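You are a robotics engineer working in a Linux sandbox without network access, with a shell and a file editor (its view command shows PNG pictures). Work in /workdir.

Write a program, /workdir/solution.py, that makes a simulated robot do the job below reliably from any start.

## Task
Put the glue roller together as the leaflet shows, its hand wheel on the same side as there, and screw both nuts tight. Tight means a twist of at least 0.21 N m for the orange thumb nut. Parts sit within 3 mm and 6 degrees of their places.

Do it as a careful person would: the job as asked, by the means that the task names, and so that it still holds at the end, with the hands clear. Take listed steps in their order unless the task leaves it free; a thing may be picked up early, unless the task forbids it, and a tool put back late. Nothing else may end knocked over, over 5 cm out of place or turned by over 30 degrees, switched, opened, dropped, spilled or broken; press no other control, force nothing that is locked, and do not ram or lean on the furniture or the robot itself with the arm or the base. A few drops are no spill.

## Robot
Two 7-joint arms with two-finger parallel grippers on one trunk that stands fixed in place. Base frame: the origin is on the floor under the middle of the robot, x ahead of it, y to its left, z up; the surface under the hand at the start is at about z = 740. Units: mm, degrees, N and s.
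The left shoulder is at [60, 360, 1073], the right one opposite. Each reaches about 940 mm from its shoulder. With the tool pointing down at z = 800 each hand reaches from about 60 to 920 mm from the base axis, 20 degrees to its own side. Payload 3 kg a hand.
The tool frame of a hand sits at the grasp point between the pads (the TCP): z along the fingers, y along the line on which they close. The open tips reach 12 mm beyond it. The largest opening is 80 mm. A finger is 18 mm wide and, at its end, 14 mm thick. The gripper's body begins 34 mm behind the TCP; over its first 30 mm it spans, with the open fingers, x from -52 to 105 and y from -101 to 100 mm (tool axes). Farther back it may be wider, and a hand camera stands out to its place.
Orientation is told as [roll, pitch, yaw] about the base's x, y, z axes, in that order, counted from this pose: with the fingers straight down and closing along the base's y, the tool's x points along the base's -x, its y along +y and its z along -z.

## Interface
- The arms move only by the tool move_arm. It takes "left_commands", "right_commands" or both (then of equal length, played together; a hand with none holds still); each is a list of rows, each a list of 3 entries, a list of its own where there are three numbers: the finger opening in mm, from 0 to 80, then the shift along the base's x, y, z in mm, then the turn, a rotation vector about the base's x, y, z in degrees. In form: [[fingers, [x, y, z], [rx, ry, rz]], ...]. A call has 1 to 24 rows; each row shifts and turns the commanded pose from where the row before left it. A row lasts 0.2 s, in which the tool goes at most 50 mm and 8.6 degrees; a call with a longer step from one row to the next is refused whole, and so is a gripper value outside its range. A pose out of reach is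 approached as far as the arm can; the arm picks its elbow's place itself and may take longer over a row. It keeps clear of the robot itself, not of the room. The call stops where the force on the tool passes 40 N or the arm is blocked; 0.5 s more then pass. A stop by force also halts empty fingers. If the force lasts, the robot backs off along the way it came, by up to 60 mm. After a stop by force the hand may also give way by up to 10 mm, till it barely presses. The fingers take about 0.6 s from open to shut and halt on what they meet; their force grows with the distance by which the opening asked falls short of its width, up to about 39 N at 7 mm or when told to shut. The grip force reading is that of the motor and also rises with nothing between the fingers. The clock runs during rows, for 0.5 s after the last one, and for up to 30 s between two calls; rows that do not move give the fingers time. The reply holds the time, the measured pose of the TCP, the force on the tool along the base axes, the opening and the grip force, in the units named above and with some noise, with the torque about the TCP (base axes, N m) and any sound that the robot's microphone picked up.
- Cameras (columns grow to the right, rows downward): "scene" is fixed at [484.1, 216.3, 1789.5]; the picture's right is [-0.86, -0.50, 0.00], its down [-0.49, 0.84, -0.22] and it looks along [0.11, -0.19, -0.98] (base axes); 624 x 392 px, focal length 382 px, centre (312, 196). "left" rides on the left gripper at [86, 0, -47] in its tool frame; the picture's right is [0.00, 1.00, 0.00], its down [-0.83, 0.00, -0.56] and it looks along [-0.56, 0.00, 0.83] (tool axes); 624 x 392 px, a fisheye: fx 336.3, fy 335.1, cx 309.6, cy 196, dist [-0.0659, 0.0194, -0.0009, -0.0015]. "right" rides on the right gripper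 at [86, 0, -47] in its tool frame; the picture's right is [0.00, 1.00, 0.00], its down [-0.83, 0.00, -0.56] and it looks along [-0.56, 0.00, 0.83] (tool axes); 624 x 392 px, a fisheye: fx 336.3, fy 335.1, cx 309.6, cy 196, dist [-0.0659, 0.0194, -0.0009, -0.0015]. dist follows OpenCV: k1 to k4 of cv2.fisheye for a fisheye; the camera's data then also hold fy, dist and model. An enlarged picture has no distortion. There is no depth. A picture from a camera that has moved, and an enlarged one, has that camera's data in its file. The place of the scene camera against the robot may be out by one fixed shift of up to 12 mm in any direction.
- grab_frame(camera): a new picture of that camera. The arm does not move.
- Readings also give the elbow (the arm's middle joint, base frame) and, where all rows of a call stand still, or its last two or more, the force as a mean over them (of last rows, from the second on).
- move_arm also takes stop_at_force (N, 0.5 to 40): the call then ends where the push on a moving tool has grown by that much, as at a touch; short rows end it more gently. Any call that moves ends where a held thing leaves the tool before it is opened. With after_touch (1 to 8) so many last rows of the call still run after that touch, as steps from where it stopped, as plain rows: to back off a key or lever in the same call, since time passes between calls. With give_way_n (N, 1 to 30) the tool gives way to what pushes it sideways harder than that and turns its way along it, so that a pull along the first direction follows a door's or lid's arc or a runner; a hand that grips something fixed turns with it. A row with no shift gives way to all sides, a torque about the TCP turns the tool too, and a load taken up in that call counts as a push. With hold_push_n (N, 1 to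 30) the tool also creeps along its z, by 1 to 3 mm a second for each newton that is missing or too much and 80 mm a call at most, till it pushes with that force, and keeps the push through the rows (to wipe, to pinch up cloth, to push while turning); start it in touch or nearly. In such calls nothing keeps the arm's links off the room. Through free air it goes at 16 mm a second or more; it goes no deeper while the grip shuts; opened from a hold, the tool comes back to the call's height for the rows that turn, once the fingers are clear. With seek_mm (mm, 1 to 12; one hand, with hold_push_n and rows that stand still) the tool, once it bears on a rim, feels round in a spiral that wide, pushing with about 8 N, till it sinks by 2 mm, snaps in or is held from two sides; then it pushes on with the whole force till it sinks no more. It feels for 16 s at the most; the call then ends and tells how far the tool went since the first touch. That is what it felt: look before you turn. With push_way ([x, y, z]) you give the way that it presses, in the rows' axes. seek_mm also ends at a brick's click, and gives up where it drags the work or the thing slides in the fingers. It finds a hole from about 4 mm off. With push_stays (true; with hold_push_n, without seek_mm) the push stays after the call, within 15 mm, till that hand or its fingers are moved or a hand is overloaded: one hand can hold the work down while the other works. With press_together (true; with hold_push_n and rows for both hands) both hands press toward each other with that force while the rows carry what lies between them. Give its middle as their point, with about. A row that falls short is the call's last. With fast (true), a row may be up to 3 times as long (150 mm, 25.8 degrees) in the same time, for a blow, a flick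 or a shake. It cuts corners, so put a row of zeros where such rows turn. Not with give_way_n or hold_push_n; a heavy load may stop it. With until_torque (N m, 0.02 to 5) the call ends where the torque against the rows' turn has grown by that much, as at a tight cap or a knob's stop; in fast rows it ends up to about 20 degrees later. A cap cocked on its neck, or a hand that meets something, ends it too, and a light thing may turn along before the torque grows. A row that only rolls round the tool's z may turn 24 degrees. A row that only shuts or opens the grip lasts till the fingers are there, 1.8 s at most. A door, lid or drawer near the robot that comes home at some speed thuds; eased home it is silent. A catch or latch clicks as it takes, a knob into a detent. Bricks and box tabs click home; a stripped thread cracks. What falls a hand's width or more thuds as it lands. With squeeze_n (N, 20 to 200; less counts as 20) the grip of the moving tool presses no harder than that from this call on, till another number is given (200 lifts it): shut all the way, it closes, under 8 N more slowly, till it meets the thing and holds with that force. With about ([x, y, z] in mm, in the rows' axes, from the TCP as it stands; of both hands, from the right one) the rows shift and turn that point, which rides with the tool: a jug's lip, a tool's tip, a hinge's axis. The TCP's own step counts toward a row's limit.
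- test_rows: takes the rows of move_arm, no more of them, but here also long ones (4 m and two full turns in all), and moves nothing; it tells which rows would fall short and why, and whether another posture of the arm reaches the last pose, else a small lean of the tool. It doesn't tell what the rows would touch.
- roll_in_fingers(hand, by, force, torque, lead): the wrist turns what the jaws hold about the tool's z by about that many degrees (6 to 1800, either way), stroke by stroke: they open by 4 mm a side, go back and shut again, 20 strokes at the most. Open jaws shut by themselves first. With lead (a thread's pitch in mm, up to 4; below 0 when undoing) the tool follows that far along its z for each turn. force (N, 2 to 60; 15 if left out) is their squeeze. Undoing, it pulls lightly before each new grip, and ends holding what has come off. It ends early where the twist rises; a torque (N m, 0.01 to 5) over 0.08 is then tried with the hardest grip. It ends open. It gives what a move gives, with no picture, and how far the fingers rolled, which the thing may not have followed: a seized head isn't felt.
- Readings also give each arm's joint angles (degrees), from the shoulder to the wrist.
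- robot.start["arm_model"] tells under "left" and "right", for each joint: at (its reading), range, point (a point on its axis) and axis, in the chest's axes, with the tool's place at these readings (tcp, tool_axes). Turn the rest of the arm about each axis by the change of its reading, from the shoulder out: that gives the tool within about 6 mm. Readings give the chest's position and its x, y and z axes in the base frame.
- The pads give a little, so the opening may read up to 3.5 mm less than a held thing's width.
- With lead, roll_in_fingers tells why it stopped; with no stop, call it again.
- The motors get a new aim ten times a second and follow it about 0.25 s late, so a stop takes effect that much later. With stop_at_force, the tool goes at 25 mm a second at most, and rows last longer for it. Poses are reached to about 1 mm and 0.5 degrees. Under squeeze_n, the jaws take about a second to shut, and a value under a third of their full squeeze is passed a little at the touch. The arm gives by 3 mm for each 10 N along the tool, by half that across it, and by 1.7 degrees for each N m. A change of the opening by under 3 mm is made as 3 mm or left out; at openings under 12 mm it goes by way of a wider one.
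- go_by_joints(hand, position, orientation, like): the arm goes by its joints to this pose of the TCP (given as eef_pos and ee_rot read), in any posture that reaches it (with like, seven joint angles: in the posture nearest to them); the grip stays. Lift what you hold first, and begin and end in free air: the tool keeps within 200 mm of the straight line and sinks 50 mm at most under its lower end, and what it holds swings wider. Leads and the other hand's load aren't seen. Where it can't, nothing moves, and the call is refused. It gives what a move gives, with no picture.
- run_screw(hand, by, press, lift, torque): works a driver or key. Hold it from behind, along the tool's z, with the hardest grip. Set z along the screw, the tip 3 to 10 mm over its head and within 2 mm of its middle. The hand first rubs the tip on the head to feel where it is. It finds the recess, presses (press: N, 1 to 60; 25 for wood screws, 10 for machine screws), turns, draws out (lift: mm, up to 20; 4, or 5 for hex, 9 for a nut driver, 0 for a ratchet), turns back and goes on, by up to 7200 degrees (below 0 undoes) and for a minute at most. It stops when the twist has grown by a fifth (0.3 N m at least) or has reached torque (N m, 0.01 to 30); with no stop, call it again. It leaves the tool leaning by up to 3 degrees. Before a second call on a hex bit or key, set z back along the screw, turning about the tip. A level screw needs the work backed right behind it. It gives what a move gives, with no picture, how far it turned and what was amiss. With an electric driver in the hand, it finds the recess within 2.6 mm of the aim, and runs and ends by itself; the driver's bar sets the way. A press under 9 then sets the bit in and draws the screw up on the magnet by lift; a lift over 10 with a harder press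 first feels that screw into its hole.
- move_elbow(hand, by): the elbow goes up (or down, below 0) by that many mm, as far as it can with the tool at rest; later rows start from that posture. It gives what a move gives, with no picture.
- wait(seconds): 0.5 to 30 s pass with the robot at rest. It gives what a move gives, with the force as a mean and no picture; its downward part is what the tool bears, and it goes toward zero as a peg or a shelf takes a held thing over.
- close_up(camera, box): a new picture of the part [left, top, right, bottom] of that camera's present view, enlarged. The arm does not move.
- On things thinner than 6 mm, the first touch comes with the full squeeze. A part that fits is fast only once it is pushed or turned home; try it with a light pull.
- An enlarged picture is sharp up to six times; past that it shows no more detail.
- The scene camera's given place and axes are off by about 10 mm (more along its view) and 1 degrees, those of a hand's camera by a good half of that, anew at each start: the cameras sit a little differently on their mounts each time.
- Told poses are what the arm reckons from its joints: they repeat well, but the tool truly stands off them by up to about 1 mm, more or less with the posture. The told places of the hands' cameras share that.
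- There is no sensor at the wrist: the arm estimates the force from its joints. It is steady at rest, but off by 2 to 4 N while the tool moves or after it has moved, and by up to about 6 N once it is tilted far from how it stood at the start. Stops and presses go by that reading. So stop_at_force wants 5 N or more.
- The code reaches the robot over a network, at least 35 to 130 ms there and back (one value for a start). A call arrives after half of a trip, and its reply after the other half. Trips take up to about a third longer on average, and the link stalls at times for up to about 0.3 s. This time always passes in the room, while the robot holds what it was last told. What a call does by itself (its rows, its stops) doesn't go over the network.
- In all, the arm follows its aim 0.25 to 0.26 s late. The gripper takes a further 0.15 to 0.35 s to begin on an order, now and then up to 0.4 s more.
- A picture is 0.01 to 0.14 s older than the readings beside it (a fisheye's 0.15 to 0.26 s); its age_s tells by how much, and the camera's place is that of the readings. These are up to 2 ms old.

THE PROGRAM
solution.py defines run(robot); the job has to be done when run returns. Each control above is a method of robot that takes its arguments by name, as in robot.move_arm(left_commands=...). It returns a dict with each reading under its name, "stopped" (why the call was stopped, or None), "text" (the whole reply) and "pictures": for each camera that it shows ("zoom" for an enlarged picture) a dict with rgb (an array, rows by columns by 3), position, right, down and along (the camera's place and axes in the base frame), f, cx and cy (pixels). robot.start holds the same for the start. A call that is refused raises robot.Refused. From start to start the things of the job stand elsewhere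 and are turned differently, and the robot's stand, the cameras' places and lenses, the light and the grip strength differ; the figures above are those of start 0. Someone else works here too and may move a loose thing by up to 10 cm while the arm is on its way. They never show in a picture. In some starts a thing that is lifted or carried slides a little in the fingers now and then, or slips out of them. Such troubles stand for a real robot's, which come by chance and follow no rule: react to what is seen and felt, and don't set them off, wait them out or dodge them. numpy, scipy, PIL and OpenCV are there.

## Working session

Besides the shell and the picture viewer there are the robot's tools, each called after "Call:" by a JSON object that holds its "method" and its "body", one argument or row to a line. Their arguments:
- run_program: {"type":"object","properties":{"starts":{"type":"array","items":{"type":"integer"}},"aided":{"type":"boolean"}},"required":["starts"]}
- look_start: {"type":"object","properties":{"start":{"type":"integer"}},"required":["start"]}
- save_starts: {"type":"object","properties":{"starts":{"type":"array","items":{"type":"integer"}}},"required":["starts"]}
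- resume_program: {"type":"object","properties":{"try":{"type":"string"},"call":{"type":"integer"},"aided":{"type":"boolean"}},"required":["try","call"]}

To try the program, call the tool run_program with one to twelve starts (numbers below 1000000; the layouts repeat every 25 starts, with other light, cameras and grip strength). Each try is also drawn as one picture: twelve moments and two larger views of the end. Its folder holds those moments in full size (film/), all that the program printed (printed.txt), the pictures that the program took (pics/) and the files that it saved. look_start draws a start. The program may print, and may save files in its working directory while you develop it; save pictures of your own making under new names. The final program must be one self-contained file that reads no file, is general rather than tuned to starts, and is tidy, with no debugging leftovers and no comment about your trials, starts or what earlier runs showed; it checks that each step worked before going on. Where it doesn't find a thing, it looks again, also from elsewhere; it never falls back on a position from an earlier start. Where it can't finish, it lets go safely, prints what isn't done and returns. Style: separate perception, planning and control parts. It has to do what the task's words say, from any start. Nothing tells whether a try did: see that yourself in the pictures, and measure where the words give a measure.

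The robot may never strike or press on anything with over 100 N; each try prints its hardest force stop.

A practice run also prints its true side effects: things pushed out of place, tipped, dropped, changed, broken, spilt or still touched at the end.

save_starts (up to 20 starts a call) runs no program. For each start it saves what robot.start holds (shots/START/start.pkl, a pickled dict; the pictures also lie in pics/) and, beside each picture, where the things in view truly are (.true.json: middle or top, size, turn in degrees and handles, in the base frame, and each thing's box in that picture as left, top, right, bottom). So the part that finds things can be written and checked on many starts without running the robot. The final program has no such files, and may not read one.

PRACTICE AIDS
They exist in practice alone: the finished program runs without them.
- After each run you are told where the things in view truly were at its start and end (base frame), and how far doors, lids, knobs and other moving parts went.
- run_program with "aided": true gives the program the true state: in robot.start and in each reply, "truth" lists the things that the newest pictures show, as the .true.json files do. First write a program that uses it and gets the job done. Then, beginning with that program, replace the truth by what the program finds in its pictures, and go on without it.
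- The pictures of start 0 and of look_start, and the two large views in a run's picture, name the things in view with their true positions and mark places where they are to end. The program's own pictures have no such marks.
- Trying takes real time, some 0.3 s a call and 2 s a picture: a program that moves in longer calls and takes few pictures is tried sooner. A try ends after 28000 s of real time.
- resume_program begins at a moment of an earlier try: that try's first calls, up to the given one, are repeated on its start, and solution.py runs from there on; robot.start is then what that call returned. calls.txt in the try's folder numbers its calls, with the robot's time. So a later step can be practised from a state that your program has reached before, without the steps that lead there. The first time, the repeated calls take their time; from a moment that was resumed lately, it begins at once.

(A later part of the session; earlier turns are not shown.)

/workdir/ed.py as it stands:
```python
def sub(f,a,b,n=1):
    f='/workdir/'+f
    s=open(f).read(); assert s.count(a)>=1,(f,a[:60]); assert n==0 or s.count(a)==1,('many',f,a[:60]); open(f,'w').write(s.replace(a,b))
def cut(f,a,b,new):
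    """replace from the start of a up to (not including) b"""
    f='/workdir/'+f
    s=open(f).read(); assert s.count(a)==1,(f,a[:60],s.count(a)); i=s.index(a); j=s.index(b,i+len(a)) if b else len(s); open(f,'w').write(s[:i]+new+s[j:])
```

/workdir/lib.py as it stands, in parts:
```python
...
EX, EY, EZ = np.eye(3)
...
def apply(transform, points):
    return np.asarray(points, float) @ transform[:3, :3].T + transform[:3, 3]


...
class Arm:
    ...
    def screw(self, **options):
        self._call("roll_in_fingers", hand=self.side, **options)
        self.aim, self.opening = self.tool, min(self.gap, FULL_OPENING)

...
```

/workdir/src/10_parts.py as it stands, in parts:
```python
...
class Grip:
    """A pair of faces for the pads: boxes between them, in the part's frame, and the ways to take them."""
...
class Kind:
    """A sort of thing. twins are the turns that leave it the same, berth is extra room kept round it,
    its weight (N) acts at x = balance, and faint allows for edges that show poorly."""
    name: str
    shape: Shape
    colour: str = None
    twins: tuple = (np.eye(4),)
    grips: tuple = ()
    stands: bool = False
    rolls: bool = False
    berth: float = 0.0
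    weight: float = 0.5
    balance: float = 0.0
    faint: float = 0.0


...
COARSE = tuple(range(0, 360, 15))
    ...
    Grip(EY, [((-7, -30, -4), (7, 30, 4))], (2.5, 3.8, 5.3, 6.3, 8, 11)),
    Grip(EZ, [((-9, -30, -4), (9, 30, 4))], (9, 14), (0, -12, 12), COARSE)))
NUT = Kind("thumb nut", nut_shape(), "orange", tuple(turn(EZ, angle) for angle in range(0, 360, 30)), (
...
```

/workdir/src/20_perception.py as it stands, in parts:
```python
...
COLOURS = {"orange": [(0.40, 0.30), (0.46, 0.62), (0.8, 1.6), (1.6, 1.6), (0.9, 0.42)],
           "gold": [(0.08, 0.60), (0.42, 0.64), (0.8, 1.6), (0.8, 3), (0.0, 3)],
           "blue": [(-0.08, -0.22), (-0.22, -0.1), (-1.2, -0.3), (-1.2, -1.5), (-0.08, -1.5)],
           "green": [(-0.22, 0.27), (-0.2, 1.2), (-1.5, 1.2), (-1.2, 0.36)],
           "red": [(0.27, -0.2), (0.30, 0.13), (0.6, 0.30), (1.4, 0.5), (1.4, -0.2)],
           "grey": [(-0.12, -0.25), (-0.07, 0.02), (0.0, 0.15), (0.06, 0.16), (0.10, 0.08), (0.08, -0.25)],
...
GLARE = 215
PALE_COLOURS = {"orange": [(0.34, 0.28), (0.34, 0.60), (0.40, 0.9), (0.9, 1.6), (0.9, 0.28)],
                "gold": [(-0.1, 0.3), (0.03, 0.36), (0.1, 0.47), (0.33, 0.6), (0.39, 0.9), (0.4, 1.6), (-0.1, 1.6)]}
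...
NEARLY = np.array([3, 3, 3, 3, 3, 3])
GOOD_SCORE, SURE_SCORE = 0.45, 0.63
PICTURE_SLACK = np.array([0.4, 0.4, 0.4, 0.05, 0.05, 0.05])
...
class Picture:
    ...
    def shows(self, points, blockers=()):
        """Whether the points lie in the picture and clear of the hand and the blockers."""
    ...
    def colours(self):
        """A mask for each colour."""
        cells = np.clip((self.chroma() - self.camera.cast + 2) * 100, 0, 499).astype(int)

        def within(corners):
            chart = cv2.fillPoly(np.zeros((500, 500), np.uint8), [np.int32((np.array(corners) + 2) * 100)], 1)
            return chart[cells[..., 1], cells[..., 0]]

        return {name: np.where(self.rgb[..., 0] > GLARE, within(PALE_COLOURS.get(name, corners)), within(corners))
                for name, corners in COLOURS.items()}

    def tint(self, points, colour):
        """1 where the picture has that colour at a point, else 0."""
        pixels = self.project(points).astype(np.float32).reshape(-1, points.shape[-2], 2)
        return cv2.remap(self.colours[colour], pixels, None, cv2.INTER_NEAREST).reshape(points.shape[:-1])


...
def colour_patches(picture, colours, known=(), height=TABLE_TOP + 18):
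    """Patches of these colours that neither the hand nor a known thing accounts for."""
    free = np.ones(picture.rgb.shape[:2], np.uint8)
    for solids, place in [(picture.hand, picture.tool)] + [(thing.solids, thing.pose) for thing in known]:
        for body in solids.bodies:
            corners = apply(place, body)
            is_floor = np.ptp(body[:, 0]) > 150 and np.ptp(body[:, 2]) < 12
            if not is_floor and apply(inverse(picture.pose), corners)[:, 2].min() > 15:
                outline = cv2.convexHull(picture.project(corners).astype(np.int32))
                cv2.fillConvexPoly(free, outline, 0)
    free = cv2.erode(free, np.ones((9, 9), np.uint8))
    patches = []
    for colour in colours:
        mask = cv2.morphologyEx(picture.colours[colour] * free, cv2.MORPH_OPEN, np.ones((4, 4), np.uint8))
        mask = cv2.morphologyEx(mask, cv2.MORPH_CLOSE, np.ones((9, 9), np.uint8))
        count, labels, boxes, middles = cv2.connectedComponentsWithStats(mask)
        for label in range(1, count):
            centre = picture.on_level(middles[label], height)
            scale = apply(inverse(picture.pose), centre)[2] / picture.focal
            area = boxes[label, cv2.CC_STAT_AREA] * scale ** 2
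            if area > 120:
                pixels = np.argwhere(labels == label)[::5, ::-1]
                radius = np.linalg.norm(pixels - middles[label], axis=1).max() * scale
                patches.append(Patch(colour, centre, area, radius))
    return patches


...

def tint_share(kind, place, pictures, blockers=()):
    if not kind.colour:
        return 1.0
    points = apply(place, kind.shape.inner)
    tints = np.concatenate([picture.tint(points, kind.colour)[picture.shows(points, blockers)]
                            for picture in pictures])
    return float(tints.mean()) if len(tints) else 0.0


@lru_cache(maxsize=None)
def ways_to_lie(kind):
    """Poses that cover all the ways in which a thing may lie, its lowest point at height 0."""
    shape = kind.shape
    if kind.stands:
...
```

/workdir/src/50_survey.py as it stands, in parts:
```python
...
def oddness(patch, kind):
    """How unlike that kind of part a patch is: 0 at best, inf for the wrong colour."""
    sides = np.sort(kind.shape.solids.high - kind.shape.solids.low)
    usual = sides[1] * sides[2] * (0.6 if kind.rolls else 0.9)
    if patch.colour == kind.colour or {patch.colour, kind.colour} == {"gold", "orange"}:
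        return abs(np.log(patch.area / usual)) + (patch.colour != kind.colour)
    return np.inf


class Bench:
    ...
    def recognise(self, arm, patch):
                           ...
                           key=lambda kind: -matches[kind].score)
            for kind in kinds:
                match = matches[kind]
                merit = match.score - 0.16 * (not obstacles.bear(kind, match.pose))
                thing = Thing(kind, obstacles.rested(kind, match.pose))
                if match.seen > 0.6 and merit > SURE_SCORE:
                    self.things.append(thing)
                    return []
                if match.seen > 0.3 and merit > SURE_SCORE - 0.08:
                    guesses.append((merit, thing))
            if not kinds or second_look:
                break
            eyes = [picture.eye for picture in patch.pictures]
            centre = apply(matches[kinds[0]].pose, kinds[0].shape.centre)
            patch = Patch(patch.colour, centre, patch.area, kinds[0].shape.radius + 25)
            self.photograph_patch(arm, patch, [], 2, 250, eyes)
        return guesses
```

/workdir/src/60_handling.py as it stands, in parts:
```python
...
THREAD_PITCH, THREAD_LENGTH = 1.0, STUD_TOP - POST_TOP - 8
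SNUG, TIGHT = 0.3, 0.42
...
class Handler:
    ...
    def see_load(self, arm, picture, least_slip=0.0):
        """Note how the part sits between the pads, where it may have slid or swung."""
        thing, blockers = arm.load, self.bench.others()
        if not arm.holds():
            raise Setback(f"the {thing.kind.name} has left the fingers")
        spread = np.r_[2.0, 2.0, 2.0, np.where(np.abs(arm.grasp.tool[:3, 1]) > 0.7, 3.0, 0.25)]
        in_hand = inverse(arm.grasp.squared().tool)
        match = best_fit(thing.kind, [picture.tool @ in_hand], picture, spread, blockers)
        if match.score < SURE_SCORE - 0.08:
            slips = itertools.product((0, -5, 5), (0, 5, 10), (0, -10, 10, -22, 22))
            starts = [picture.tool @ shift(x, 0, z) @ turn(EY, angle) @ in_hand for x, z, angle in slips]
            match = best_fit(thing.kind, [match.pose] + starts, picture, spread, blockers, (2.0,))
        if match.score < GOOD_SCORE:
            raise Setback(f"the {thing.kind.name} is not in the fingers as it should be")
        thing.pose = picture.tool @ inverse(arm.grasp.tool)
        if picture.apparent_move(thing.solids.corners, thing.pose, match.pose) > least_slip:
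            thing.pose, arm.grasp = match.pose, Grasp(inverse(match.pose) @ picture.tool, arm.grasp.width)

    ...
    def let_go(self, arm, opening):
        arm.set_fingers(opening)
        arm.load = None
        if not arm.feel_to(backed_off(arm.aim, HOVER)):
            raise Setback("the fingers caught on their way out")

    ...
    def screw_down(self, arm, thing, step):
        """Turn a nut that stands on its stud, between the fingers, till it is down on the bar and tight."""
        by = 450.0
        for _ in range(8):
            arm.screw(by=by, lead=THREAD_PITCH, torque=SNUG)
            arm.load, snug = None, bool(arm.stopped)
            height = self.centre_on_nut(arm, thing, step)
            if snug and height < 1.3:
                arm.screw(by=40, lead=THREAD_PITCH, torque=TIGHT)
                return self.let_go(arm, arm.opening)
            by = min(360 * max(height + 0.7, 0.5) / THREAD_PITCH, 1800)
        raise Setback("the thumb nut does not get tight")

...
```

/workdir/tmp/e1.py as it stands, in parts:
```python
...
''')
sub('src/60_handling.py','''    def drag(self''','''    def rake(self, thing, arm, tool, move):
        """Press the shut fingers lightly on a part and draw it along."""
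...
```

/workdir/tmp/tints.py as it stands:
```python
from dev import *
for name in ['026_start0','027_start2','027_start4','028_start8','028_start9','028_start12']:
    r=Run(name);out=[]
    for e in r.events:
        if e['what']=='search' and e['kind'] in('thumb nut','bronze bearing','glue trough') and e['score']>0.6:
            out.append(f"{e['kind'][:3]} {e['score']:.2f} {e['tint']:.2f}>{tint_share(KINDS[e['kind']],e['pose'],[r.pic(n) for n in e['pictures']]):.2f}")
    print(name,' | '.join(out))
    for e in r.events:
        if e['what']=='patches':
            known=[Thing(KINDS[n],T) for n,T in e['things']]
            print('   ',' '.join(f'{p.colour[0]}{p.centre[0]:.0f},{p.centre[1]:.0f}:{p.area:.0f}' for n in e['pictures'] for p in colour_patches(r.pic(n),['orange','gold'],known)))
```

View /workdir/tmp/a.png

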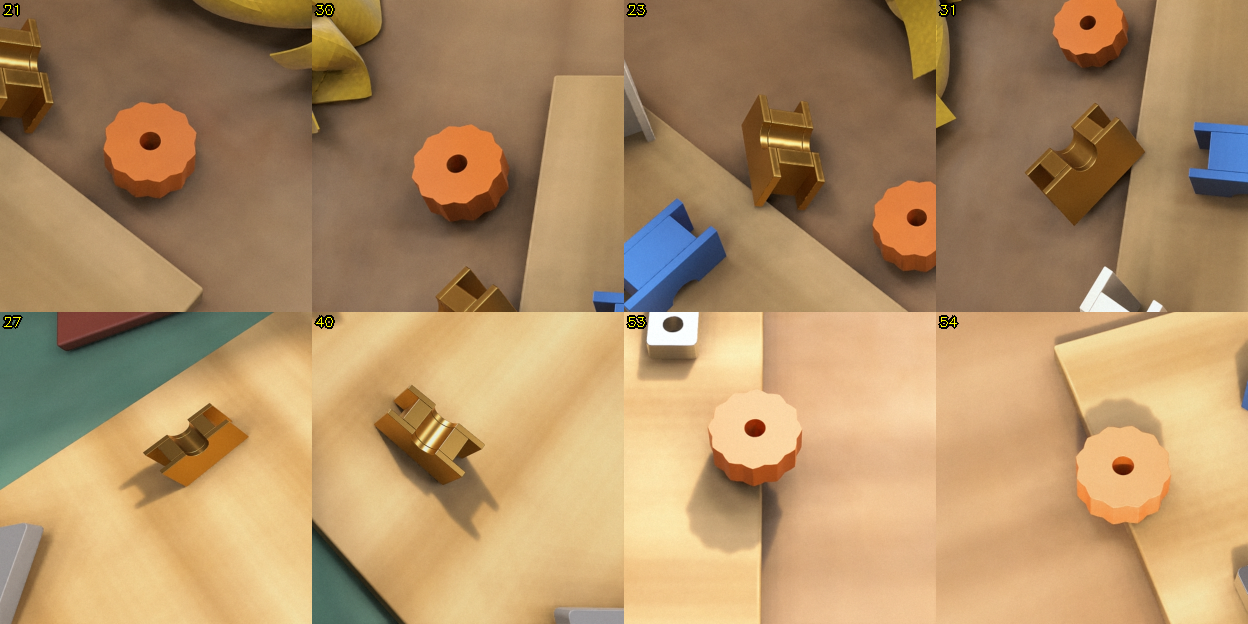

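```bash
cd /workdir && for r in 029_start15 029_start16 029_start17; do awk '/STATE step10/,/STATE step12/' runs/$r/log.txt | grep -v "frame p\|misfit\|screw\|centre_on\|STOPPED" | cut -c1-190; echo; done | head -120
```

```text
[584 955s r796] STATE step10
[584 955s r797] take thumb nut [ 741.6 -288.2  756.5] right w29 tcp[ 0.   0.  18.3] lean 0 open 47 cost 1.4+0.4
[590 971s r807]   best thumb nut p[134] 0.82 seen 1.00 tint 1.00 [ 741.  -288.5  748.6] [ 0.1 -0.1 91. ] n1 moved [-0.3  0.5  0.6] [ 0.1 -0.1  0. ]
[594 977s r811] take -> gap 28.3 F[-0.8  0.3  1.9] M[0.  0.1 0.1] tcp[-0.3  0.4 18.1]
[598 981s r815]   best thumb nut p[135] 0.79 seen 0.82 tint 1.00 [ 741.  -288.4  788.1] [-0.  -0.3 90.9] n1 moved [-0.2  0.5  0.2] [-0.  -0.2  0.1]
[598 981s r815] pick_up -> gap 28.3 F[-0.1  0.6  1.7] M[0.1 0.2 0.1] tcp[ 0.  -0.1 17.9] [ 0.   0.3 -0.1] x[-0.  1.  0.]
[602 988s r824]   best thumb nut p[136] 0.84 seen 0.82 tint 0.50 [697.8 -49.8 896. ] [  0.    0.2 -26.6] n1 moved [ 0. -0. -0.] [-0.   0.   0.1]
[606 992s r829]   best thumb nut p[137] 0.83 seen 0.82 tint 0.50 [698.4 -48.9 870.8] [  0.    0.2 -26.5] n1 moved [ 0.1  0.  -0. ] [-0.  -0.   0.1]
[606 992s r829] line_up -> thumb nut lean 0 fall 0.0 open 39 cost 0.8 depth 10.1
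[608 996s r837] lower -> 10.1 left 6.4 F[-1.1  0.3  1.8]
[611 1034s r881]   best thumb nut p[138] 0.78 seen 1.00 tint 1.00 [697.6 -49.7 866.1] [  0.1   0.  130.5] n9 moved [-0.5  0.5  5.6] [0.2 0.1 7. ]
[615 1098s r966]   best thumb nut p[139] 0.91 seen 1.00 tint 1.00 [697.6 -49.4 862.8] [  0.1  -0.1 150.4] n9 moved [ 0.1 -0.1  2.2] [ 0.1 -0.  26.9]
[619 1157s r1055]   best thumb nut p[140] 0.79 seen 1.00 tint 0.97 [697.4 -49.7 861. ] [ -0.3   0.1 142.2] n9 moved [0.5 0.8 1.2] [-0.2  0.2 18.7]
[623 1173s r1077] STATE step11
[623 1173s r1077] take thumb nut [ 847.7 -267.3  749.4] right w29 tcp[-4.   0.  22.5] lean 15 open 47 cost 2.7+1.5
[628 1184s r1084]   best thumb nut p[141] 0.80 seen 0.96 tint 1.00 [ 846.1 -267.8  741.4] [ 4.5  5.3 39.4] n1 moved [-0.8 -0.   0.4] [ 0.1 -0.1 -0. ]
[632 1190s r1087] take -> gap 29.0 F[-0.8  0.1  0.1] M[0.2 0.1 0.1] tcp[-4.2  0.1 22. ]
[636 1193s r1091]   best thumb nut p[142] 0.77 seen 1.00 tint 1.00 [ 846.1 -267.8  781.3] [ 4.8  5.2 39.4] n1 moved [-0.4  0.2 -0.3] [ 0.1 -0.1  0. ]
[636 1193s r1091] pick_up -> gap 29.0 F[-1.6  1.   0.3] M[-0.   0.  -0.1] tcp[-3.8 -0.1 22.3] [ -0.1 -19.8  -0. ] x[ 0.8  0.6 -0.1]
[636 1193s r1091] put_down thumb nut
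[643 1209s r1105] lower -> 15.0 left 0.1 F[-2.8 -0.1  4.5]
[645 1213s r1107] put_down -> [ 745.4 -268.8  808.2]
[648 1216s r1109] patches orange 745,-263 a715
[648 1216s r1109] patches 
[654 1225s r1114]   search thumb nut p[144, 145] 0.82 seen 1.00 tint 1.00 [ 745.6 -264.2  748.3] [0.1 0.  0.1] 
[654 1225s r1114] take thumb nut [ 745.6 -264.2  756.5] right w29 tcp[ 0.   0.  18.3] lean 0 open 47 cost 1.4+0.4
[659 1235s r1121]   best thumb nut p[146] 0.82 seen 1.00 tint 0.77 [ 745.3 -264.6  748.3] [ 0.1 -0.   0.2] n1 moved [-0.3 -0.4  0.3] [ 0.1 -0.   0.1]
[663 1241s r1124] take -> gap 29.4 F[-1.6 -0.3  1.1] M[0.1 0.  0.2] tcp[-0.   0.1 18. ]
[667 1245s r1128]   best thumb nut p[147] 0.81 seen 0.95 tint 0.53 [ 745.1 -264.2  788.8] [ 0.1 -0.   0.3] n1 moved [-0.1  0.3  0.3] [ 0.1  0.  -0.1]
[667 1245s r1128] pick_up -> gap 29.4 F[-1.2  0.8  1.2] M[ 0.1 -0.  -0.2] tcp[ 0.1 -0.1 17.7] [-0.1 -0.4  0.1] x[1. 0. 0.]
[670 1250s r1135]   best thumb nut p[148] 0.71 seen 1.00 tint 0.53 [618.5  70.7 895.1] [  0.2   0.  -26.3] n1 moved [ 0.1 -0.  -0.1] [ 0.1 -0.1 -0. ]
[674 1254s r1139]   best thumb nut p[149] 0.74 seen 1.00 tint 0.47 [618.5  71.  870.1] [  0.2   0.1 -26.8] n1 moved [ 0.1 -0.  -0.1] [ 0.  0. -0.]
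[678 1257s r1144]   best thumb nut p[150] 0.74 seen 1.00 tint 0.47 [619.3  70.3 870. ] [ -0.3   0.2 -26.3] n1 moved [-0. -0. -0.] [ 0.   0.1 -0. ]
[678 1257s r1144] line_up -> thumb nut lean 0 fall 0.0 open 39 cost 0.8 depth 9.8
[680 1261s r1151] lower -> 9.8 left 7.1 F[-1.8  1.7  2.5]
[683 1299s r1199]   best thumb nut p[151] 0.77 seen 1.00 tint 1.00 [618.5  70.5 865.9] [  0.1   0.  121.4] n9 moved [-0.8  0.6  5.8] [ 0.2 -0.1 -1.3]
[687 1366s r1271]   best thumb nut p[152] 0.88 seen 1.00 tint 0.96 [618.5  71.  862.7] [  0.2  -0.  120.1] n9 moved [0.  0.1 2.1] [ 0.2  0.  -3.1]
[691 1428s r1341]   best thumb nut p[153] 0.81 seen 1.00 tint 0.43 [618.1  70.8 861.1] [  0.   -0.2 138.3] n9 moved [0.4 0.6 1.1] [ 0.2 -0.2 15. ]
[695 1444s r1363] STATE step12

[681 1086s r855] STATE step10
[694 1106s r867] patches grey 508,-376 a152 | white 498,-324 a2368 | grey 494,-133 a788 | grey 495,-107 a224 | gold 960,-391 a14094 | gold 941,-302 a1471
[708 1132s r884] patches grey 502,424 a509 | white 496,561 a1454 | white 502,415 a1213
[716 1150s r896]   search thumb nut p[162, 163] 0.20 seen 1.00 tint 0.00 [ 962.2 -278.9  758.3] [137.6 -22.7 -85. ] 
[729 1170s r910] patches grey 617,-566 a1128 | orange 634,-411 a218 | white 659,-412 a585 | gold 953,-374 a9816 | grey 803,-544 a681
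[744 1197s r927] patches 
[753 1212s r936]   search thumb nut p[172, 173] 0.77 seen 1.00 tint 0.17 [ 644.  -414.4  748.2] [-0.1  0.1 73. ] 
[753 1212s r936] take thumb nut [ 644.  -414.4  756.5] right w29 tcp[ 0.   0.  18.3] lean 0 open 47 cost 1.4+0.8
[758 1223s r943]   best thumb nut p[174] 0.78 seen 1.00 tint 1.00 [ 643.5 -413.9  748.2] [ 0.   0.1 73. ] n1 moved [0.3 0.6 0.2] [ 0.   0.1 -0. ]
[762 1229s r946] take -> gap 29.0 F[-1.3 -0.8 -0.2] M[ 0.2 -0.3 -0.1] tcp[-0.2  0.4 18.2]
[766 1232s r950]   best thumb nut p[175] 0.76 seen 1.00 tint 1.00 [ 643.1 -413.5  788.7] [-0.1  0.3 73. ] n1 moved [0.3 0.3 0.3] [ 0.1  0.3 -0. ]
[766 1232s r950] pick_up -> gap 29.0 F[-0.1  0.1  0.3] M[-0.1 -0.1 -0.2] tcp[-0.6  0.1 17.9] [-0.1 -0.1  0. ] x[ 0.3  1.  -0. ]
[769 1238s r955]   best thumb nut p[176] 0.75 seen 0.90 tint 1.00 [733.8 -91.5 894.7] [ 0.  -0.3 18. ] n1 moved [-0.1 -0.   0. ] [ 0.  0. -0.]
[773 1241s r961]   best thumb nut p[177] 0.72 seen 0.96 tint 1.00 [734.4 -90.2 870.8] [-0.2  0.1 17.7] n1 moved [-0.2 -0.   0.1] [ 0. -0. -0.]
[777 1244s r966]   best thumb nut p[178] 0.73 seen 0.91 tint 1.00 [733.1 -90.2 870.7] [ 0.  -0.4 17.7] n1 moved [-0.1 -0.   0. ] [ 0.  -0.1 -0. ]
[777 1244s r966] line_up -> thumb nut lean 0 fall 0.0 open 39 cost 0.8 depth 10.1
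[779 1247s r972] lower -> 10.1 left 6.6 F[-0.9 -0.1  0.5]
[782 1279s r1014]   best thumb nut p[179] 0.88 seen 1.00 tint 1.00 [733.8 -90.2 866.1] [  0.2   0.2 168.1] n9 moved [0.  0.1 5.4] [0.2 0.2 0.6]
[786 1348s r1095]   best thumb nut p[180] 0.85 seen 1.00 tint 1.00 [733.8 -90.5 863.6] [  0.3  -0.  178.3] n9 moved [ 0.4 -0.1  3. ] [ 0.3 -0.  10.2]
[790 1425s r1189]   best thumb nut p[181] 0.76 seen 1.00 tint 1.00 [733.3 -90.4 861.5] [   0.3   -0.  -176.6] n9 moved [0.5 0.2 0.7] [ 0.3  0.  15.5]
[794 1437s r1203] STATE step11
[794 1437s r1203] take thumb nut [ 863.3 -374.5  748.5] right w29 tcp[-1.2  0.  18.3] lean 10 open 47 cost 1.5+0.9
[799 1448s r1210]   best thumb nut p[182] 0.83 seen 1.00 tint 1.00 [ 863.1 -374.   740.6] [-0.1 -0.1  6.6] n1 moved [-0.2  0.5  0.6] [-0.1 -0.1  0.2]
[803 1454s r1213] take -> gap 29.0 F[-2.3 -0.2  0.7] M[-0.1 -0.3 -0.3] tcp[-1.2  0.2 18.3]
[807 1458s r1217]   best thumb nut p[183] 0.81 seen 1.00 tint 0.63 [ 862.6 -373.8  780.6] [-0.3 -0.1  6.5] n1 moved [-0.5  0.1  0.8] [ 0.  -0.1 -0. ]
[807 1458s r1217] pick_up -> gap 29.0 F[-1.6  0.5 -0.6] M[ 0.1 -0.2 -0.1] tcp[-0.8  0.1 17.5] [ -0.  -10.1   0. ] x[1.  0.1 0. ]
[807 1458s r1217] put_down thumb nut
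[814 1474s r1228] lower -> 15.0 left 0.3 F[-0.7  0.5  0.5]
[816 1477s r1229] put_down -> [ 721.2 -302.7  808.8]
[820 1484s r1233] patches orange 717,-292 a171
[820 1484s r1233] patches 
[827 1494s r1237]   search thumb nut p[185, 186] 0.70 seen 1.00 tint 0.13 [ 721.2 -301.6  748.3] [  0.1  -0.1 150. ] 
[830 1498s r1239] patches orange 730,-301 a188
[830 1498s r1239] patches 
[836 1506s r1244]   search thumb nut p[188, 189] 0.70 seen 1.00 tint 0.22 [ 721.3 -301.5  748.4] [  0.1  -0.  120.2] 
[836 1506s r1244] take thumb nut [ 721.4 -301.5  756.5] right w29 tcp[ 0.   0.  18.3] lean 0 open 47 cost 1.4+0.4
[841 1517s r1248]   best thumb nut p[190] 0.71 seen 1.00 tint 1.00 [ 721.3 -301.2  748.2] [  0.1  -0.1 120. ] n1 moved [ 0.4 -0.1  0.2] [ 0.1 -0.1 -0.2]
[845 1523s r1250] take -> gap 27.7 F[-1.8 -0.3  0.8] M[ 0.1 -0.4 -0.1] tcp[ 0.   0.4 18.6]
[849 1527s r1253]   best thumb nut p[191] 0.74 seen 0.82 tint 1.00 [ 720.7 -301.5  788.3] [ -0.1   0.3 120.2] n1 moved [0.4 0.3 0.5] [-0.   0.2  0.2]
[849 1527s r1253] pick_up -> gap 27.7 F[-0.5 -1.1  0.3] M[ 0.2 -0.1 -0.1] tcp[-0.4  0.1 18.1] [ 0.  -0.4 -0.2] x[-0.5  0.9 -0. ]
[852 1532s r1257]   best thumb nut p[192] 0.72 seen 0.82 tint 1.00 [593.7 -60.2 895.1] [-0.2  0.1 17.7] n1 moved [-0. -0. -0.] [-0.   0.1  0.1]
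[856 1536s r1261]   best thumb nut p[193] 0.71 seen 0.82 tint 1.00 [593.9 -60.1 870.7] [-0.2 -0.1 18.2] n1 moved [ 0.  -0.1 -0. ] [-0.1 -0.1  0.1]
[856 1536s r1261] line_up -> thumb nut lean 0 fall 0.0 open 39 cost 0.8 depth 10.2
[858 1540s r1265] lower -> 10.2 left 7.0 F[-1.1  0.5  1.5]
[861 1571s r1298]   best thumb nut p[194] 0.85 seen 1.00 tint 1.00 [592.6 -59.9 866.2] [  0.2   0.  175.3] n9 moved [0.  0.3 4.9] [ 0.1 -0.   7.6]
[865 1640s r1384]   best thumb nut p[195] 0.81 seen 1.00 tint 1.00 [592.7 -60.3 863.3] [  0.3   0.  174.9] n9 moved [0.8 0.1 2.8] [0.3 0.  6.1]
[869 1715s r1483]   best thumb nut p[196] 0.77 seen 1.00 tint 1.00 [592.1 -60.3 861.2] [  0.3  -0.  165.8] n9 moved [0.8 1.  0.8] [ 0.3  0.1 -2. ]
[873 1726s r1494] STATE step12

[633 1022s r823] STATE step10
[633 1022s r823] take thumb nut [ 619.5 -340.4  756.5] right w29 tcp[ 0.   0.  18.3] lean 0 open 47 cost 1.4+1.0
[638 1033s r830]   best thumb nut p[145] 0.90 seen 1.00 tint 1.00 [ 619.1 -340.3  748.4] [ 0.1  0.1 14.9] n1 moved [-0.4  0.2  0.4] [ 0.1  0.1 -0.1]
[642 1038s r833] take -> gap 28.1 F[-1.1  0.7  1.5] M[-0.2 -0.2  0.1] tcp[ 0.6  0.3 18. ]
[646 1042s r838]   best thumb nut p[146] 0.85 seen 0.87 tint 1.00 [ 619.1 -340.1  787.7] [ 0.1  0.1 14.6] n1 moved [0.2 0.4 0.4] [ 0.1  0.1 -0.1]
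[646 1042s r838] pick_up -> gap 27.9 F[-0.4 -0.3  0.1] M[ 0.  -0.  -0.1] tcp[ 0.4 -0.1 17.6] [-0.1 -0.   0.1] x[ 1.   0.3 -0. ]
[650 1050s r845]   best thumb nut p[147] 0.74 seen 0.87 tint 1.00 [654.4 111.4 895.4] [ -0.2   0.3 156.8] n1 moved [-0.2 -0.   0. ] [ 0.1  0.3 -0.1]
[654 1054s r849]   best thumb nut p[148] 0.75 seen 0.87 tint 1.00 [655.2 111.5 870.8] [ -0.2   0.3 156.8] n1 moved [-0.1 -0.  -0. ] [ 0.   0.2 -0.1]
[654 1054s r849] line_up -> thumb nut lean 0 fall 0.0 open 39 cost 0.8 depth 9.8
[656 1057s r856] lower -> 9.8 left 6.6 F[-0.3  0.2  1.3]
[659 1088s r899]   best thumb nut p[149] 0.83 seen 1.00 tint 1.00 [654.5 111.2 866. ] [ -0.   -0.  -57.1] n9 moved [-0.   0.   5.1] [-0.  -0.1 -3.6]
[663 1156s r996]   best thumb nut p[150] 0.91 seen 1.00 tint 1.00 [654.6 111.7 862.8] [ -0.2   0.  -52.2] n9 moved [-0.2  0.1  2.2] [-0.2  0.1  1.2]
[667 1218s r1088]   best thumb nut p[151] 0.77 seen 1.00 tint 1.00 [654.3 111.4 861.3] [  0.1   0.  -36. ] n9 moved [0.2 0.2 0.5] [-0.   0.1 16.9]
[671 1236s r1106] STATE step11
[671 1236s r1106] take thumb nut [ 854.3 -199.1  748.5] right w29 tcp[-1.2  0.  18.3] lean 10 open 41 cost 1.5+1.9
[676 1247s r1113]   best thumb nut p[152] 0.84 seen 1.00 tint 1.00 [ 854.1 -199.2  740.3] [ 0.1 -0.1  8.4] n1 moved [-0.2 -0.   0.3] [ 0.1 -0.1 -0.1]
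[680 1252s r1117] take -> gap 28.1 F[0.3 0.  0.5] M[ 0.  -0.  -0.1] tcp[-0.6  0.7 17.9]
[684 1256s r1121]   best thumb nut p[153] 0.80 seen 0.87 tint 0.80 [ 853.9 -198.5  780. ] [-0.   0.   8.1] n1 moved [0.2 0.8 0.2] [-0.   0.1 -0.1]
[684 1256s r1121] pick_up -> gap 28.1 F[-0.2  0.   0. ] M[ 0.  -0.2 -0.1] tcp[-0.8 -0.1 17.7] [  0.  -10.1   0.1] x[ 1.   0.1 -0. ]
[684 1256s r1121] put_down thumb nut
[691 1274s r1136] lower -> 15.0 left 0.2 F[-1.  -0.8  4.9]
[693 1278s r1138] put_down -> [ 709.8 -241.7  804.6]
[697 1286s r1143] patches orange 709,-241 a722
[697 1286s r1143] patches 
[704 1296s r1151]   search thumb nut p[155, 156] 0.82 seen 1.00 tint 0.98 [ 707.6 -240.7  748.5] [ 0.1 -0.1 89.5] 
[704 1296s r1151] take thumb nut [ 707.6 -240.7  756.5] right w29 tcp[ 0.   0.  18.3] lean 0 open 47 cost 1.4+0.4
[709 1306s r1157]   best thumb nut p[157] 0.84 seen 1.00 tint 1.00 [ 707.6 -241.   748.4] [ 0.  -0.1 89.6] n1 moved [-0.3  0.   0.4] [ 0.  -0.1  0. ]
[713 1312s r1160] take -> gap 29.1 F[0.1 0.4 1.8] M[-0.  -0.1 -0.1] tcp[-0.3 -0.1 18.5]
[717 1316s r1164]   best thumb nut p[158] 0.86 seen 1.00 tint 1.00 [ 707.6 -240.7  788.6] [-0.1  0.1 89.6] n1 moved [-0.1 -0.1  0.5] [-0.   0.1 -0.1]
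[717 1316s r1164] pick_up -> gap 29.1 F[-2.1  0.1 -0.1] M[ 0.  -0.4 -0. ] tcp[-0.2 -0.1 18. ] [ 0.  -0.2  0.1] x[ 0.  1. -0.]
[720 1321s r1169]   best thumb nut p[159] 0.81 seen 1.00 tint 1.00 [740.9  -3.9 894.7] [ 0.  -0.1  6.9] n1 moved [ 0.1 -0.  -0.1] [-0.  -0.3 -0. ]
```

```bash
cd /workdir && python3 - <<'E'
from ed import *
cut('src/20_perception.py','''        return {name: np.where(self.rgb[..., 0] > GLARE''','''
    def tint(''','''        glare = np.uint8(self.rgb[..., 0] > GLARE)
        return {"glare": glare} | {name: np.where(glare, within(PALE_COLOURS.get(name, corners)), within(corners))
                                   for name, corners in COLOURS.items()}
''')
sub('src/20_perception.py','"""A mask for each colour."""','"""A mask for each colour, and one for glare."""')
cut('src/20_perception.py','''def tint_share(''','''

@lru_cache(maxsize=None)
def ways_to_lie''','''def tint_share(kind, place, pictures, blockers=()):
    """How much of a thing has its colour, leaving out where glare may have washed that out."""
    points, coloured, counted = apply(place, kind.shape.inner), 0, 0
    for picture in pictures if kind.colour else ():
        tints, shown = picture.tint(points, kind.colour) > 0, picture.shows(points, blockers)
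        coloured += (tints & shown).sum()
        counted += (shown & (tints | (picture.tint(points, "glare") == 0))).sum()
    return coloured / max(counted, 8)
''')
sub('src/20_perception.py','''            if area > 120:''','''            if area > (35 if colour == "orange" else 120):''')
sub('src/20_perception.py','GOOD_SCORE, SURE_SCORE = 0.45, 0.63','GOOD_SCORE, FAIR_SCORE, SURE_SCORE = 0.45, 0.55, 0.65')
sub('src/50_survey.py','merit > SURE_SCORE - 0.08','merit > FAIR_SCORE')
sub('src/60_handling.py','match.score < SURE_SCORE - 0.08','match.score < FAIR_SCORE')
sub('src/50_survey.py','''    """How unlike that kind of part a patch is: 0 at best, inf for the wrong colour."""''','''    """How unlike that kind of part a patch is: 0 at best, inf for the wrong colour. Glare may leave
    only a sliver of orange, so its size tells less."""''')
sub('src/50_survey.py','''        return abs(np.log(patch.area / usual)) + (patch.colour != kind.colour)''','''        return abs(np.log(patch.area / usual)) * (0.55 if patch.colour == "orange" else 1) + (patch.colour != kind.colour)''')
sub('src/10_parts.py','''    Grip(EZ, [((-9, -30, -4), (9, 30, 4))], (9, 14), (0, -12, 12), COARSE)))''','''    Grip(EZ, [((-9, -30, -4), (9, 30, 4))], (9, 14), (0, -12, 12), COARSE)), faint=-0.05)''')
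sub('src/10_parts.py','''and faint allows for edges that show poorly."""''','''and faint allows for edges that show poorly or, below 0,
    are so few that they are easily matched by chance."""''')
sub('src/60_handling.py','''                arm.screw(by=40, lead=THREAD_PITCH, torque=TIGHT)
                return self.let_go(arm, arm.opening)
''','''                arm.screw(by=40, lead=THREAD_PITCH, torque=TIGHT)
                if arm.stopped:
                    return self.let_go(arm, arm.opening)
''')
E
sed -i 's/^        return abs(np.log(patch.area \/ usual)) \* (0.55 if patch.colour == "orange" else 1) + (patch.colour != kind.colour)/        weight = 0.55 if patch.colour == "orange" else 1.0\n        return weight * abs(np.log(patch.area \/ usual)) + (patch.colour != kind.colour)/' src/50_survey.py
python3 build.py hooks.py ex_job.py; sed -i "s/for name in \[.*\]:/for name in ['028_start9','029_start16','029_start17','029_start18','029_start13']:/" tmp/tints.py; ./py tmp/tints.py | cut -c1-600; grep -h "STOPPED roll" runs/029*/log.txt | cut -d' ' -f4- | sort | uniq -c;  grep -h "screw -> 40" runs/029*/log.txt | cut -c1-120
```

```text
028_start9 thu 0.78 0.18>1.00 | bro 0.77 0.77>1.00 | bro 0.76 0.50>0.84 | glu 0.89 0.93>0.93 | thu 0.77 0.58>1.00 | bro 0.78 0.87>0.98 | thu 0.78 0.17>1.00
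    g667,237:7854 g668,228:6953
    o596,-385:734 g560,-610:1348 g839,-448:765 o596,-379:778 o877,-308:367 g838,-319:667 o882,-313:821 g839,-322:806 g841,-450:776 g1004,-417:10793 o881,-311:738 g839,-314:527
    g771,-269:575 g1006,-414:9886 g738,-538:1445
    
    g991,-375:3111
    
    g977,-481:2457 g716,-603:1412
    
    o768,-362:759
    
    
    
    g994,-353:1875
    
029_start16 thu 0.82 1.00>1.00 | bro 0.83 1.00>1.00 | bro 0.80 0.90>0.92 | glu 0.83 0.97>0.97 | thu 0.78 0.13>0.80 | thu 0.77 0.15>1.00 | bro 0.84 0.98>1.00 | thu 0.77 0.17>1.00 | thu 0.70 0.13>1.00 | thu 0.70 0.22>1.00
    o387,135:131 o320,133:185 o342,117:74 o326,4:64 g565,292:6827 g563,304:5549 g979,-353:211
    o635,-421:186 o687,-225:69 o854,-379:687 g703,-233:768 g928,-478:617 g847,-323:642 g927,-339:1142 g696,-228:475 o860,-378:725 g951,-399:11262 g852,-323:650 g850,-317:997 g952,-291:1380
    
    o640,-404:140 g584,-595:2632 o643,-406:311 g956,-359:11407 g713,-573:2091 g950,-365:7172
    g711,-255:856
    
    o653,-421:117 o371,-523:97 o365,-312:79 o330,-374:159 o366,-312:161 o317,-234:150 o647,-411:396 g960,-391:14094 g941,-302:1471
    o308,296:63 g943,-302:1490 g960,-395:229
    o634,-411:218 g941,-358:5201 g962,-291:1092 g897,-430:154 g953,-374:9816 g952,-323:4058
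    o1024,127:259
    o717,-292:171 g955,-324:4448 g624,-517:2959
    
    o730,-301:188 o715,-302:40 o457,-390:83 o409,-279:499
    
029_start17 thu 0.79 0.97>0.97 | bro 0.86 0.97>0.98 | bro 0.80 0.95>0.97 | thu 0.85 0.98>0.98 | glu 0.85 1.00>1.00 | thu 0.82 0.98>0.98
    g654,427:4774 g656,432:7186 g682,444:256
    o618,-340:743 g581,-258:873 g684,-159:702 g582,-257:597 o852,-206:717 g951,-351:11042 o852,-200:707 g684,-159:795 g948,-269:4284
    
    
    
    
    o709,-241:722 g944,-325:5391
    
029_start18 thu 0.82 1.00>1.00 | thu 0.84 0.95>0.95 | bro 0.76 0.98>0.98 | bro 0.84 0.98>0.98 | glu 0.84 1.00>1.00
    o294,30:50 g590,249:7584 g594,236:7025
    o562,-422:724 o553,-309:730 o334,-342:244 o309,-355:36 g803,-451:571 o554,-301:670 g608,200:812 g807,-451:567 g950,-390:10821 g748,-259:789 g953,-298:2376
    g946,-401:10463
    
029_start13 thu 0.82 1.00>1.00 | bro 0.85 0.83>0.98 | thu 0.81 1.00>1.00 | bro 0.79 0.87>0.90 | glu 0.83 0.95>0.98
    g619,361:5340 g610,362:7549
    o733,-402:825 o619,-389:753 g707,-197:381 o729,-402:534 g951,-396:11048 g850,-267:715 g717,-196:499 g849,-262:585 g954,-298:2361
    
    
    g928,-393:4526
    
    g951,-339:6969 g669,-521:1350
    
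    g960,-292:1992
    
    g960,-345:5433
    
    g551,-594:1065 g900,-444:202 g954,-361:11155 g751,-598:949 g950,-282:446
    
     18 STOPPED roll_in_fingers the twist at the wrist rose to the torque asked for
[802 1419s r1202] screw -> 40 0.42 fingers rolled: 1.0 strokes: 2 F[-1.1  1.2  0.2]
[840 1624s r1451] screw -> 40 0.42 fingers rolled: 1.0 strokes: 2 F[-1.   0.2 -0.1]
[584 1086s r1051] screw -> 40 0.42 fingers rolled: 40.0 strokes: 1 F[ 0.9 -0.4 -0.7]
[621 1296s r1295] screw -> 40 0.42 fingers rolled: 40.0 strokes: 1 F[ 0.3  1.  -0.2]
[621 1170s r1075] screw -> 40 0.42 fingers rolled: 1.0 strokes: 2 F[-1.9  1.1  1.7]
[693 1441s r1361] screw -> 40 0.42 fingers rolled: 1.0 strokes: 2 F[-0.1  0.9  1.4]
[792 1434s r1201] screw -> 40 0.42 fingers rolled: 40.0 strokes: 1 F[-1.   0.   0.6]
[871 1723s r1492] screw -> 40 0.42 fingers rolled: 40.0 strokes: 1 F[-1.1 -0.1  0.2]
[669 1232s r1104] screw -> 40 0.42 fingers rolled: 1.0 strokes: 2 F[-1.4  0.   0.4]
[739 1518s r1410] screw -> 40 0.42 fingers rolled: 1.0 strokes: 2 F[0.2 0.  1.7]
[591 1122s r1050] screw -> 40 0.42 fingers rolled: 40.0 strokes: 1 F[ 0.7  1.6 -0.2]
[628 1346s r1332] screw -> 40 0.42 fingers rolled: 40.0 strokes: 2 F[ 1.2 -1.5 -0.4]
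```

```bash
cd /workdir && for r in 13 14 15 16 17 18; do echo $r; grep -h "screw ->\|n9 moved" runs/029_start$r/log.txt | sed -E 's/.*best thumb nut p\[([0-9]+)\] ([0-9.]+) .* \[ *([-0-9.]+) +([-0-9.]+) +([-0-9.]+) *\] \[ *[-0-9.]+ +[-0-9.]+ +([-0-9.]+) *\] n9.*/   see p\1 \2 z \5 yaw \6/' | cut -c1-110 | tr '\n' ';' | sed -E 's/\[[0-9]+ ([0-9]+)s r[0-9]+\] screw ->/\n t\1/g; s/fingers rolled: //g; s/F\[[^]]*\]//g'; echo; done; grep -n -A12 "roll_in" runs/029_start14/calls.txt | tail -12 | cut -c1-300
```

```text
13

 t1282 450 0.3 450.0 strokes: 4 ;   see p176 0.76 z 865.7 yaw -65.7;
 t1346 1800 0.3 1040.0 strokes: 7 ;   see p177 0.82 z 862.6 yaw -56.8;
 t1406 1014 0.3 676.0 strokes: 6 ;   see p178 0.76 z 861. yaw -41.5;
 t1419 40 0.42 1.0 strokes: 2 ;
 t1487 450 0.3 450.0 strokes: 4 ;   see p183 0.80 z 865.9 yaw -64.3;
 t1551 1800 0.3 1050.0 strokes: 7 ;   see p184 0.86 z 862.8 yaw -66.9;
 t1610 1060 0.3 661.0 strokes: 6 ;   see p185 0.81 z 861.2 yaw -39.4;
 t1624 40 0.42 1.0 strokes: 2 ;
14

 t950 450 0.3 450.0 strokes: 4 ;   see p136 0.74 z 865.9 yaw -68.7;
 t1017 1800 0.3 1040.0 strokes: 7 ;   see p137 0.86 z 863. yaw -59.8;
 t1077 1095 0.3 683.0 strokes: 6 ;   see p138 0.80 z 861.2 yaw -46.9;
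 t1086 40 0.42 40.0 strokes: 1 ;
 t1152 450 0.3 450.0 strokes: 4 ;   see p143 0.85 z 865.9 yaw -54.4;
 t1216 1800 0.3 920.0 strokes: 6 ;   see p144 0.90 z 863.4 yaw -45.6;
 t1288 1152 0.3 814.0 strokes: 7 ;   see p145 0.79 z 861.2 yaw -72.6;
 t1296 40 0.42 40.0 strokes: 1 ;
15

 t1033 450 0.3 450.0 strokes: 4 ;   see p138 0.78 z 866.1 yaw 130.5;
 t1097 1800 0.3 1060.0 strokes: 7 ;   see p139 0.91 z 862.8 yaw 150.4;
 t1156 1029 0.3 660.0 strokes: 6 ;   see p140 0.79 z 861. yaw 142.2;
 t1170 40 0.42 1.0 strokes: 2 ;
 t1298 450 0.3 450.0 strokes: 4 ;   see p151 0.77 z 865.9 yaw 121.4;
 t1365 1800 0.3 1050.0 strokes: 7 ;   see p152 0.88 z 862.7 yaw 120.1;
 t1427 996 0.3 701.0 strokes: 6 ;   see p153 0.81 z 861.1 yaw 138.3;
 t1441 40 0.42 1.0 strokes: 2 ;
16

 t1278 450 0.3 450.0 strokes: 4 ;   see p179 0.88 z 866.1 yaw 168.1;
 t1348 1800 0.3 920.0 strokes: 6 ;   see p180 0.85 z 863.6 yaw 178.3;
 t1424 1331 0.3 814.0 strokes: 7 ;   see p181 0.76 z 861.5 yaw -176.6;
 t1434 40 0.42 40.0 strokes: 1 ;
 t1570 450 0.3 450.0 strokes: 4 ;   see p194 0.85 z 866.2 yaw 175.3;
 t1639 1800 0.3 930.0 strokes: 6 ;   see p195 0.81 z 863.3 yaw 174.9;
 t1714 1251 0.3 789.0 strokes: 7 ;   see p196 0.77 z 861.2 yaw 165.8;
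 t1723 40 0.42 40.0 strokes: 1 ;
17

 t1087 450 0.3 450.0 strokes: 4 ;   see p149 0.83 z 866. yaw -57.1;
 t1155 1800 0.3 1040.0 strokes: 7 ;   see p150 0.91 z 862.8 yaw -52.2;
 t1218 1043 0.3 676.0 strokes: 6 ;   see p151 0.77 z 861.3 yaw -36.;
 t1232 40 0.42 1.0 strokes: 2 ;
 t1359 450 0.3 450.0 strokes: 4 ;   see p161 0.94 z 865.9 yaw -24.;
 t1427 1800 0.3 900.0 strokes: 6 ;   see p162 0.96 z 863.5 yaw -54.7;
 t1503 1216 0.3 814.0 strokes: 7 ;   see p163 0.79 z 861. yaw -33.8;
 t1518 40 0.42 1.0 strokes: 2 ;
18

 t966 450 0.3 450.0 strokes: 4 ;   see p141 0.86 z 866. yaw 6.6;
 t1035 1800 0.3 920.0 strokes: 6 ;   see p142 0.85 z 863.6 yaw 16.4;
 t1111 1460 0.3 840.0 strokes: 7 ;   see p143 0.75 z 861.3 yaw 20.6;
 t1122 40 0.42 40.0 strokes: 1 ;
 t1189 450 0.3 450.0 strokes: 4 ;   see p148 0.83 z 865.9 yaw 28.7;
 t1254 1800 0.3 900.0 strokes: 6 ;   see p149 0.83 z 863.6 yaw -2.1;
 t1328 1340 0.3 815.0 strokes: 7 ;   see p150 0.73 z 861.3 yaw 22.3;
 t1346 40 0.42 40.0 strokes: 2 ;
622-622 1297.2 s move_arm
623-623 1299.6 s move_arm
624-624 1301.5 s move_arm
625-625 1305.6 s move_arm
626-626 1306.5 s move_elbow
627-627 1311.1 s move_arm
628-628 1312.1 s wait
629-629 1312.2 s close_up
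630-630 1313.7 s move_arm
631-631 1315.2 s move_arm
632-632 1316.4 s move_arm
633-633 1317.5 s move_arm
```

```bash
cd /workdir && cat > tmp/ex_twist.py <<'E'
def run(robot):
    import sys; sys.stdout=open('log.txt','w',buffering=1)
    def rd(r): return r['right_ee_rot'][2], r['right_moment'], r['right_finger_gap'], r['right_grip_force']
    def mv(g,a=0): return robot.move_arm(right_commands=[[g,[0,0,0],[0,0,a]]])
    print('start',rd(robot.wait(seconds=0.5)))
    for k in range(2): mv(39,-1);print('free',rd(robot.wait(seconds=0.5)))
    mv(0);print('shut',rd(robot.wait(seconds=0.5)))
    for k in range(16):
        mv(0,-1 if k<8 else -2);print(k,rd(robot.wait(seconds=0.5)))
    mv(39);print('open',rd(robot.wait(seconds=0.5)))
    mv(39,20);print('back',rd(robot.wait(seconds=0.5)))
    mv(0);print('shut',rd(robot.wait(seconds=0.5)))
    for k in range(10):
        mv(0,-1 if k<6 else -3);print(k,rd(robot.wait(seconds=0.5)))
    mv(39);print('open',rd(robot.wait(seconds=0.5)))
E
cp tmp/ex_twist.py solution.py; sed -n 868,874p runs/029_start16/calls.txt
```

```text
868 1714.8 s wait
869 1714.9 s close_up
870 1716.0 s move_arm
871 1723.2 s roll_in_fingers
872 1724.0 s move_arm
873 1726.3 s move_arm
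874 1728.2 s move_arm
```

Call:
{"method": "resume_program", "body": {
  "try": "029_start16",
  "call": 871
}}

```text
start 16: the program ran to its end; ended at 1786 s after 67 calls; force stops 0; side effects: none; picture: runs/030_start16/film.png
truly, at the start (base frame, mm): glue roller frame middle [774.0, -20.0, 804.0], turned -110.0 degrees; glue trough middle [567.0, 293.0, 762.0], turned 118.0 degrees; steel glue roller middle [798.0, 247.0, 778.0], turned -90.0 degrees; rubber pressure roller middle [710.0, 260.0, 772.0], turned -90.0 degrees; bronze bottom bearing middle [700.0, -228.0, 757.0], turned -87.0 degrees; tall nylon bearing middle [835.0, -187.0, 769.0], turned -129.0 degrees; blue cap bearing middle [796.0, -321.0, 757.0], turned -90.0 degrees; bridge bar middle [543.0, -312.0, 744.0], turned 60.0 degrees; bronze bottom bearing middle [854.0, -318.0, 753.0], turned 144.0 degrees; tall nylon bearing middle [829.0, -255.0, 769.0], turned -24.0 degrees; blue cap bearing middle [624.0, -342.0, 757.0], turned -147.0 degrees; bridge bar middle [713.0, -383.0, 752.0], turned -90.0 degrees; feed table middle [570.0, -194.0, 759.0], turned -41.0 degrees; orange thumb nut middle [643.0, -413.0, 756.0], turned 118.0 degrees; orange thumb nut middle [862.0, -374.0, 748.0], turned 52.0 degrees; roller board middle [708.0, 250.0, 761.0], turned -90.0 degrees
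truly, at the end (base frame, mm): glue roller frame middle [670.0, -37.0, 804.0], turned 168.0 degrees; glue trough middle [666.0, -54.0, 765.0], turned 168.0 degrees; steel glue roller middle [654.0, -52.0, 792.0], turned 168.0 degrees; rubber pressure roller middle [666.0, -55.0, 835.0], turned 168.0 degrees; bronze bottom bearing middle [737.0, -70.0, 783.0], turned -12.0 degrees; tall nylon bearing middle [737.0, -70.0, 813.0], turned 168.0 degrees; blue cap bearing middle [596.0, -40.0, 844.0], turned 168.0 degrees; bridge bar middle [596.0, -40.0, 857.0], turned 168.0 degrees; bronze bottom bearing middle [596.0, -39.0, 783.0], turned 168.0 degrees; tall nylon bearing middle [596.0, -40.0, 813.0], turned -12.0 degrees; blue cap bearing middle [736.0, -70.0, 844.0], turned 167.0 degrees; bridge bar middle [737.0, -70.0, 857.0], turned -12.0 degrees; feed table middle [570.0, -194.0, 759.0], turned -41.0 degrees; orange thumb nut middle [733.0, -90.0, 869.0], turned 44.0 degrees; orange thumb nut middle [592.0, -60.0, 869.0], turned 11.0 degrees; bearing board middle [708.0, -290.0, 744.0], turned -90.0 degrees
```

```bash
cd /workdir && cat runs/030_start16/log.txt
```

```text
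start (11.5, [0.03, -0.18, -0.12], 42.8, 0.1)
free (10.7, [0.11, -0.15, -0.16], 38.9, 0.1)
free (9.7, [0.11, -0.19, -0.1], 38.9, 0.1)
shut (9.4, [-0.12, -0.25, -0.37], 28.3, 42.5)
0 (8.1, [0.21, -0.11, -0.41], 27.9, 41.7)
1 (7.3, [0.36, -0.09, -0.36], 27.7, 41.8)
2 (6.1, [0.03, -0.22, -0.58], 27.5, 41.5)
3 (5.1, [0.48, -0.11, -0.55], 27.4, 41.7)
4 (4.3, [0.09, -0.33, -0.21], 27.2, 42.4)
5 (3.5, [0.54, -0.25, -0.33], 27.2, 41.7)
6 (2.6, [0.53, -0.13, -0.2], 27.2, 42.0)
7 (1.9, [0.33, -0.18, 0.04], 27.2, 41.8)
8 (-0.2, [0.37, -0.07, 0.18], 27.2, 42.0)
9 (-2.2, [0.07, -0.38, 0.03], 27.2, 42.3)
10 (-3.9, [0.43, -0.24, 0.3], 27.2, 41.8)
11 (-6.0, [-0.21, -0.19, 0.3], 27.2, 41.4)
12 (-8.1, [-0.16, -0.16, 0.14], 27.2, 42.4)
13 (-9.9, [0.13, -0.38, 0.11], 27.2, 42.4)
14 (-11.8, [-0.31, -0.05, 0.39], 27.2, 41.4)
15 (-13.8, [0.3, -0.47, 0.13], 27.2, 42.0)
open (-14.3, [0.19, -0.32, -0.15], 39.2, 0.0)
back (5.5, [-0.01, -0.27, -0.1], 39.2, 0.0)
shut (5.4, [-0.03, -0.26, 0.02], 29.0, 41.6)
0 (4.4, [-0.38, -0.35, -0.15], 28.8, 41.9)
1 (3.6, [0.25, -0.23, -0.05], 28.8, 41.0)
2 (2.5, [0.01, -0.32, 0.08], 28.6, 41.8)
3 (1.4, [0.28, -0.29, -0.11], 28.6, 42.3)
4 (0.4, [-0.1, -0.3, -0.01], 28.4, 42.6)
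5 (-0.5, [0.39, -0.22, -0.25], 28.4, 41.5)
6 (-3.8, [0.2, -0.17, -0.32], 28.1, 41.8)
7 (-6.9, [0.13, -0.22, -0.48], 27.5, 42.0)
8 (-9.6, [-0.45, -0.39, -0.42], 27.2, 42.0)
9 (-12.1, [-0.38, -0.17, -0.04], 27.2, 42.0)
open (-12.6, [0.1, -0.28, -0.26], 39.1, 0.0)
```

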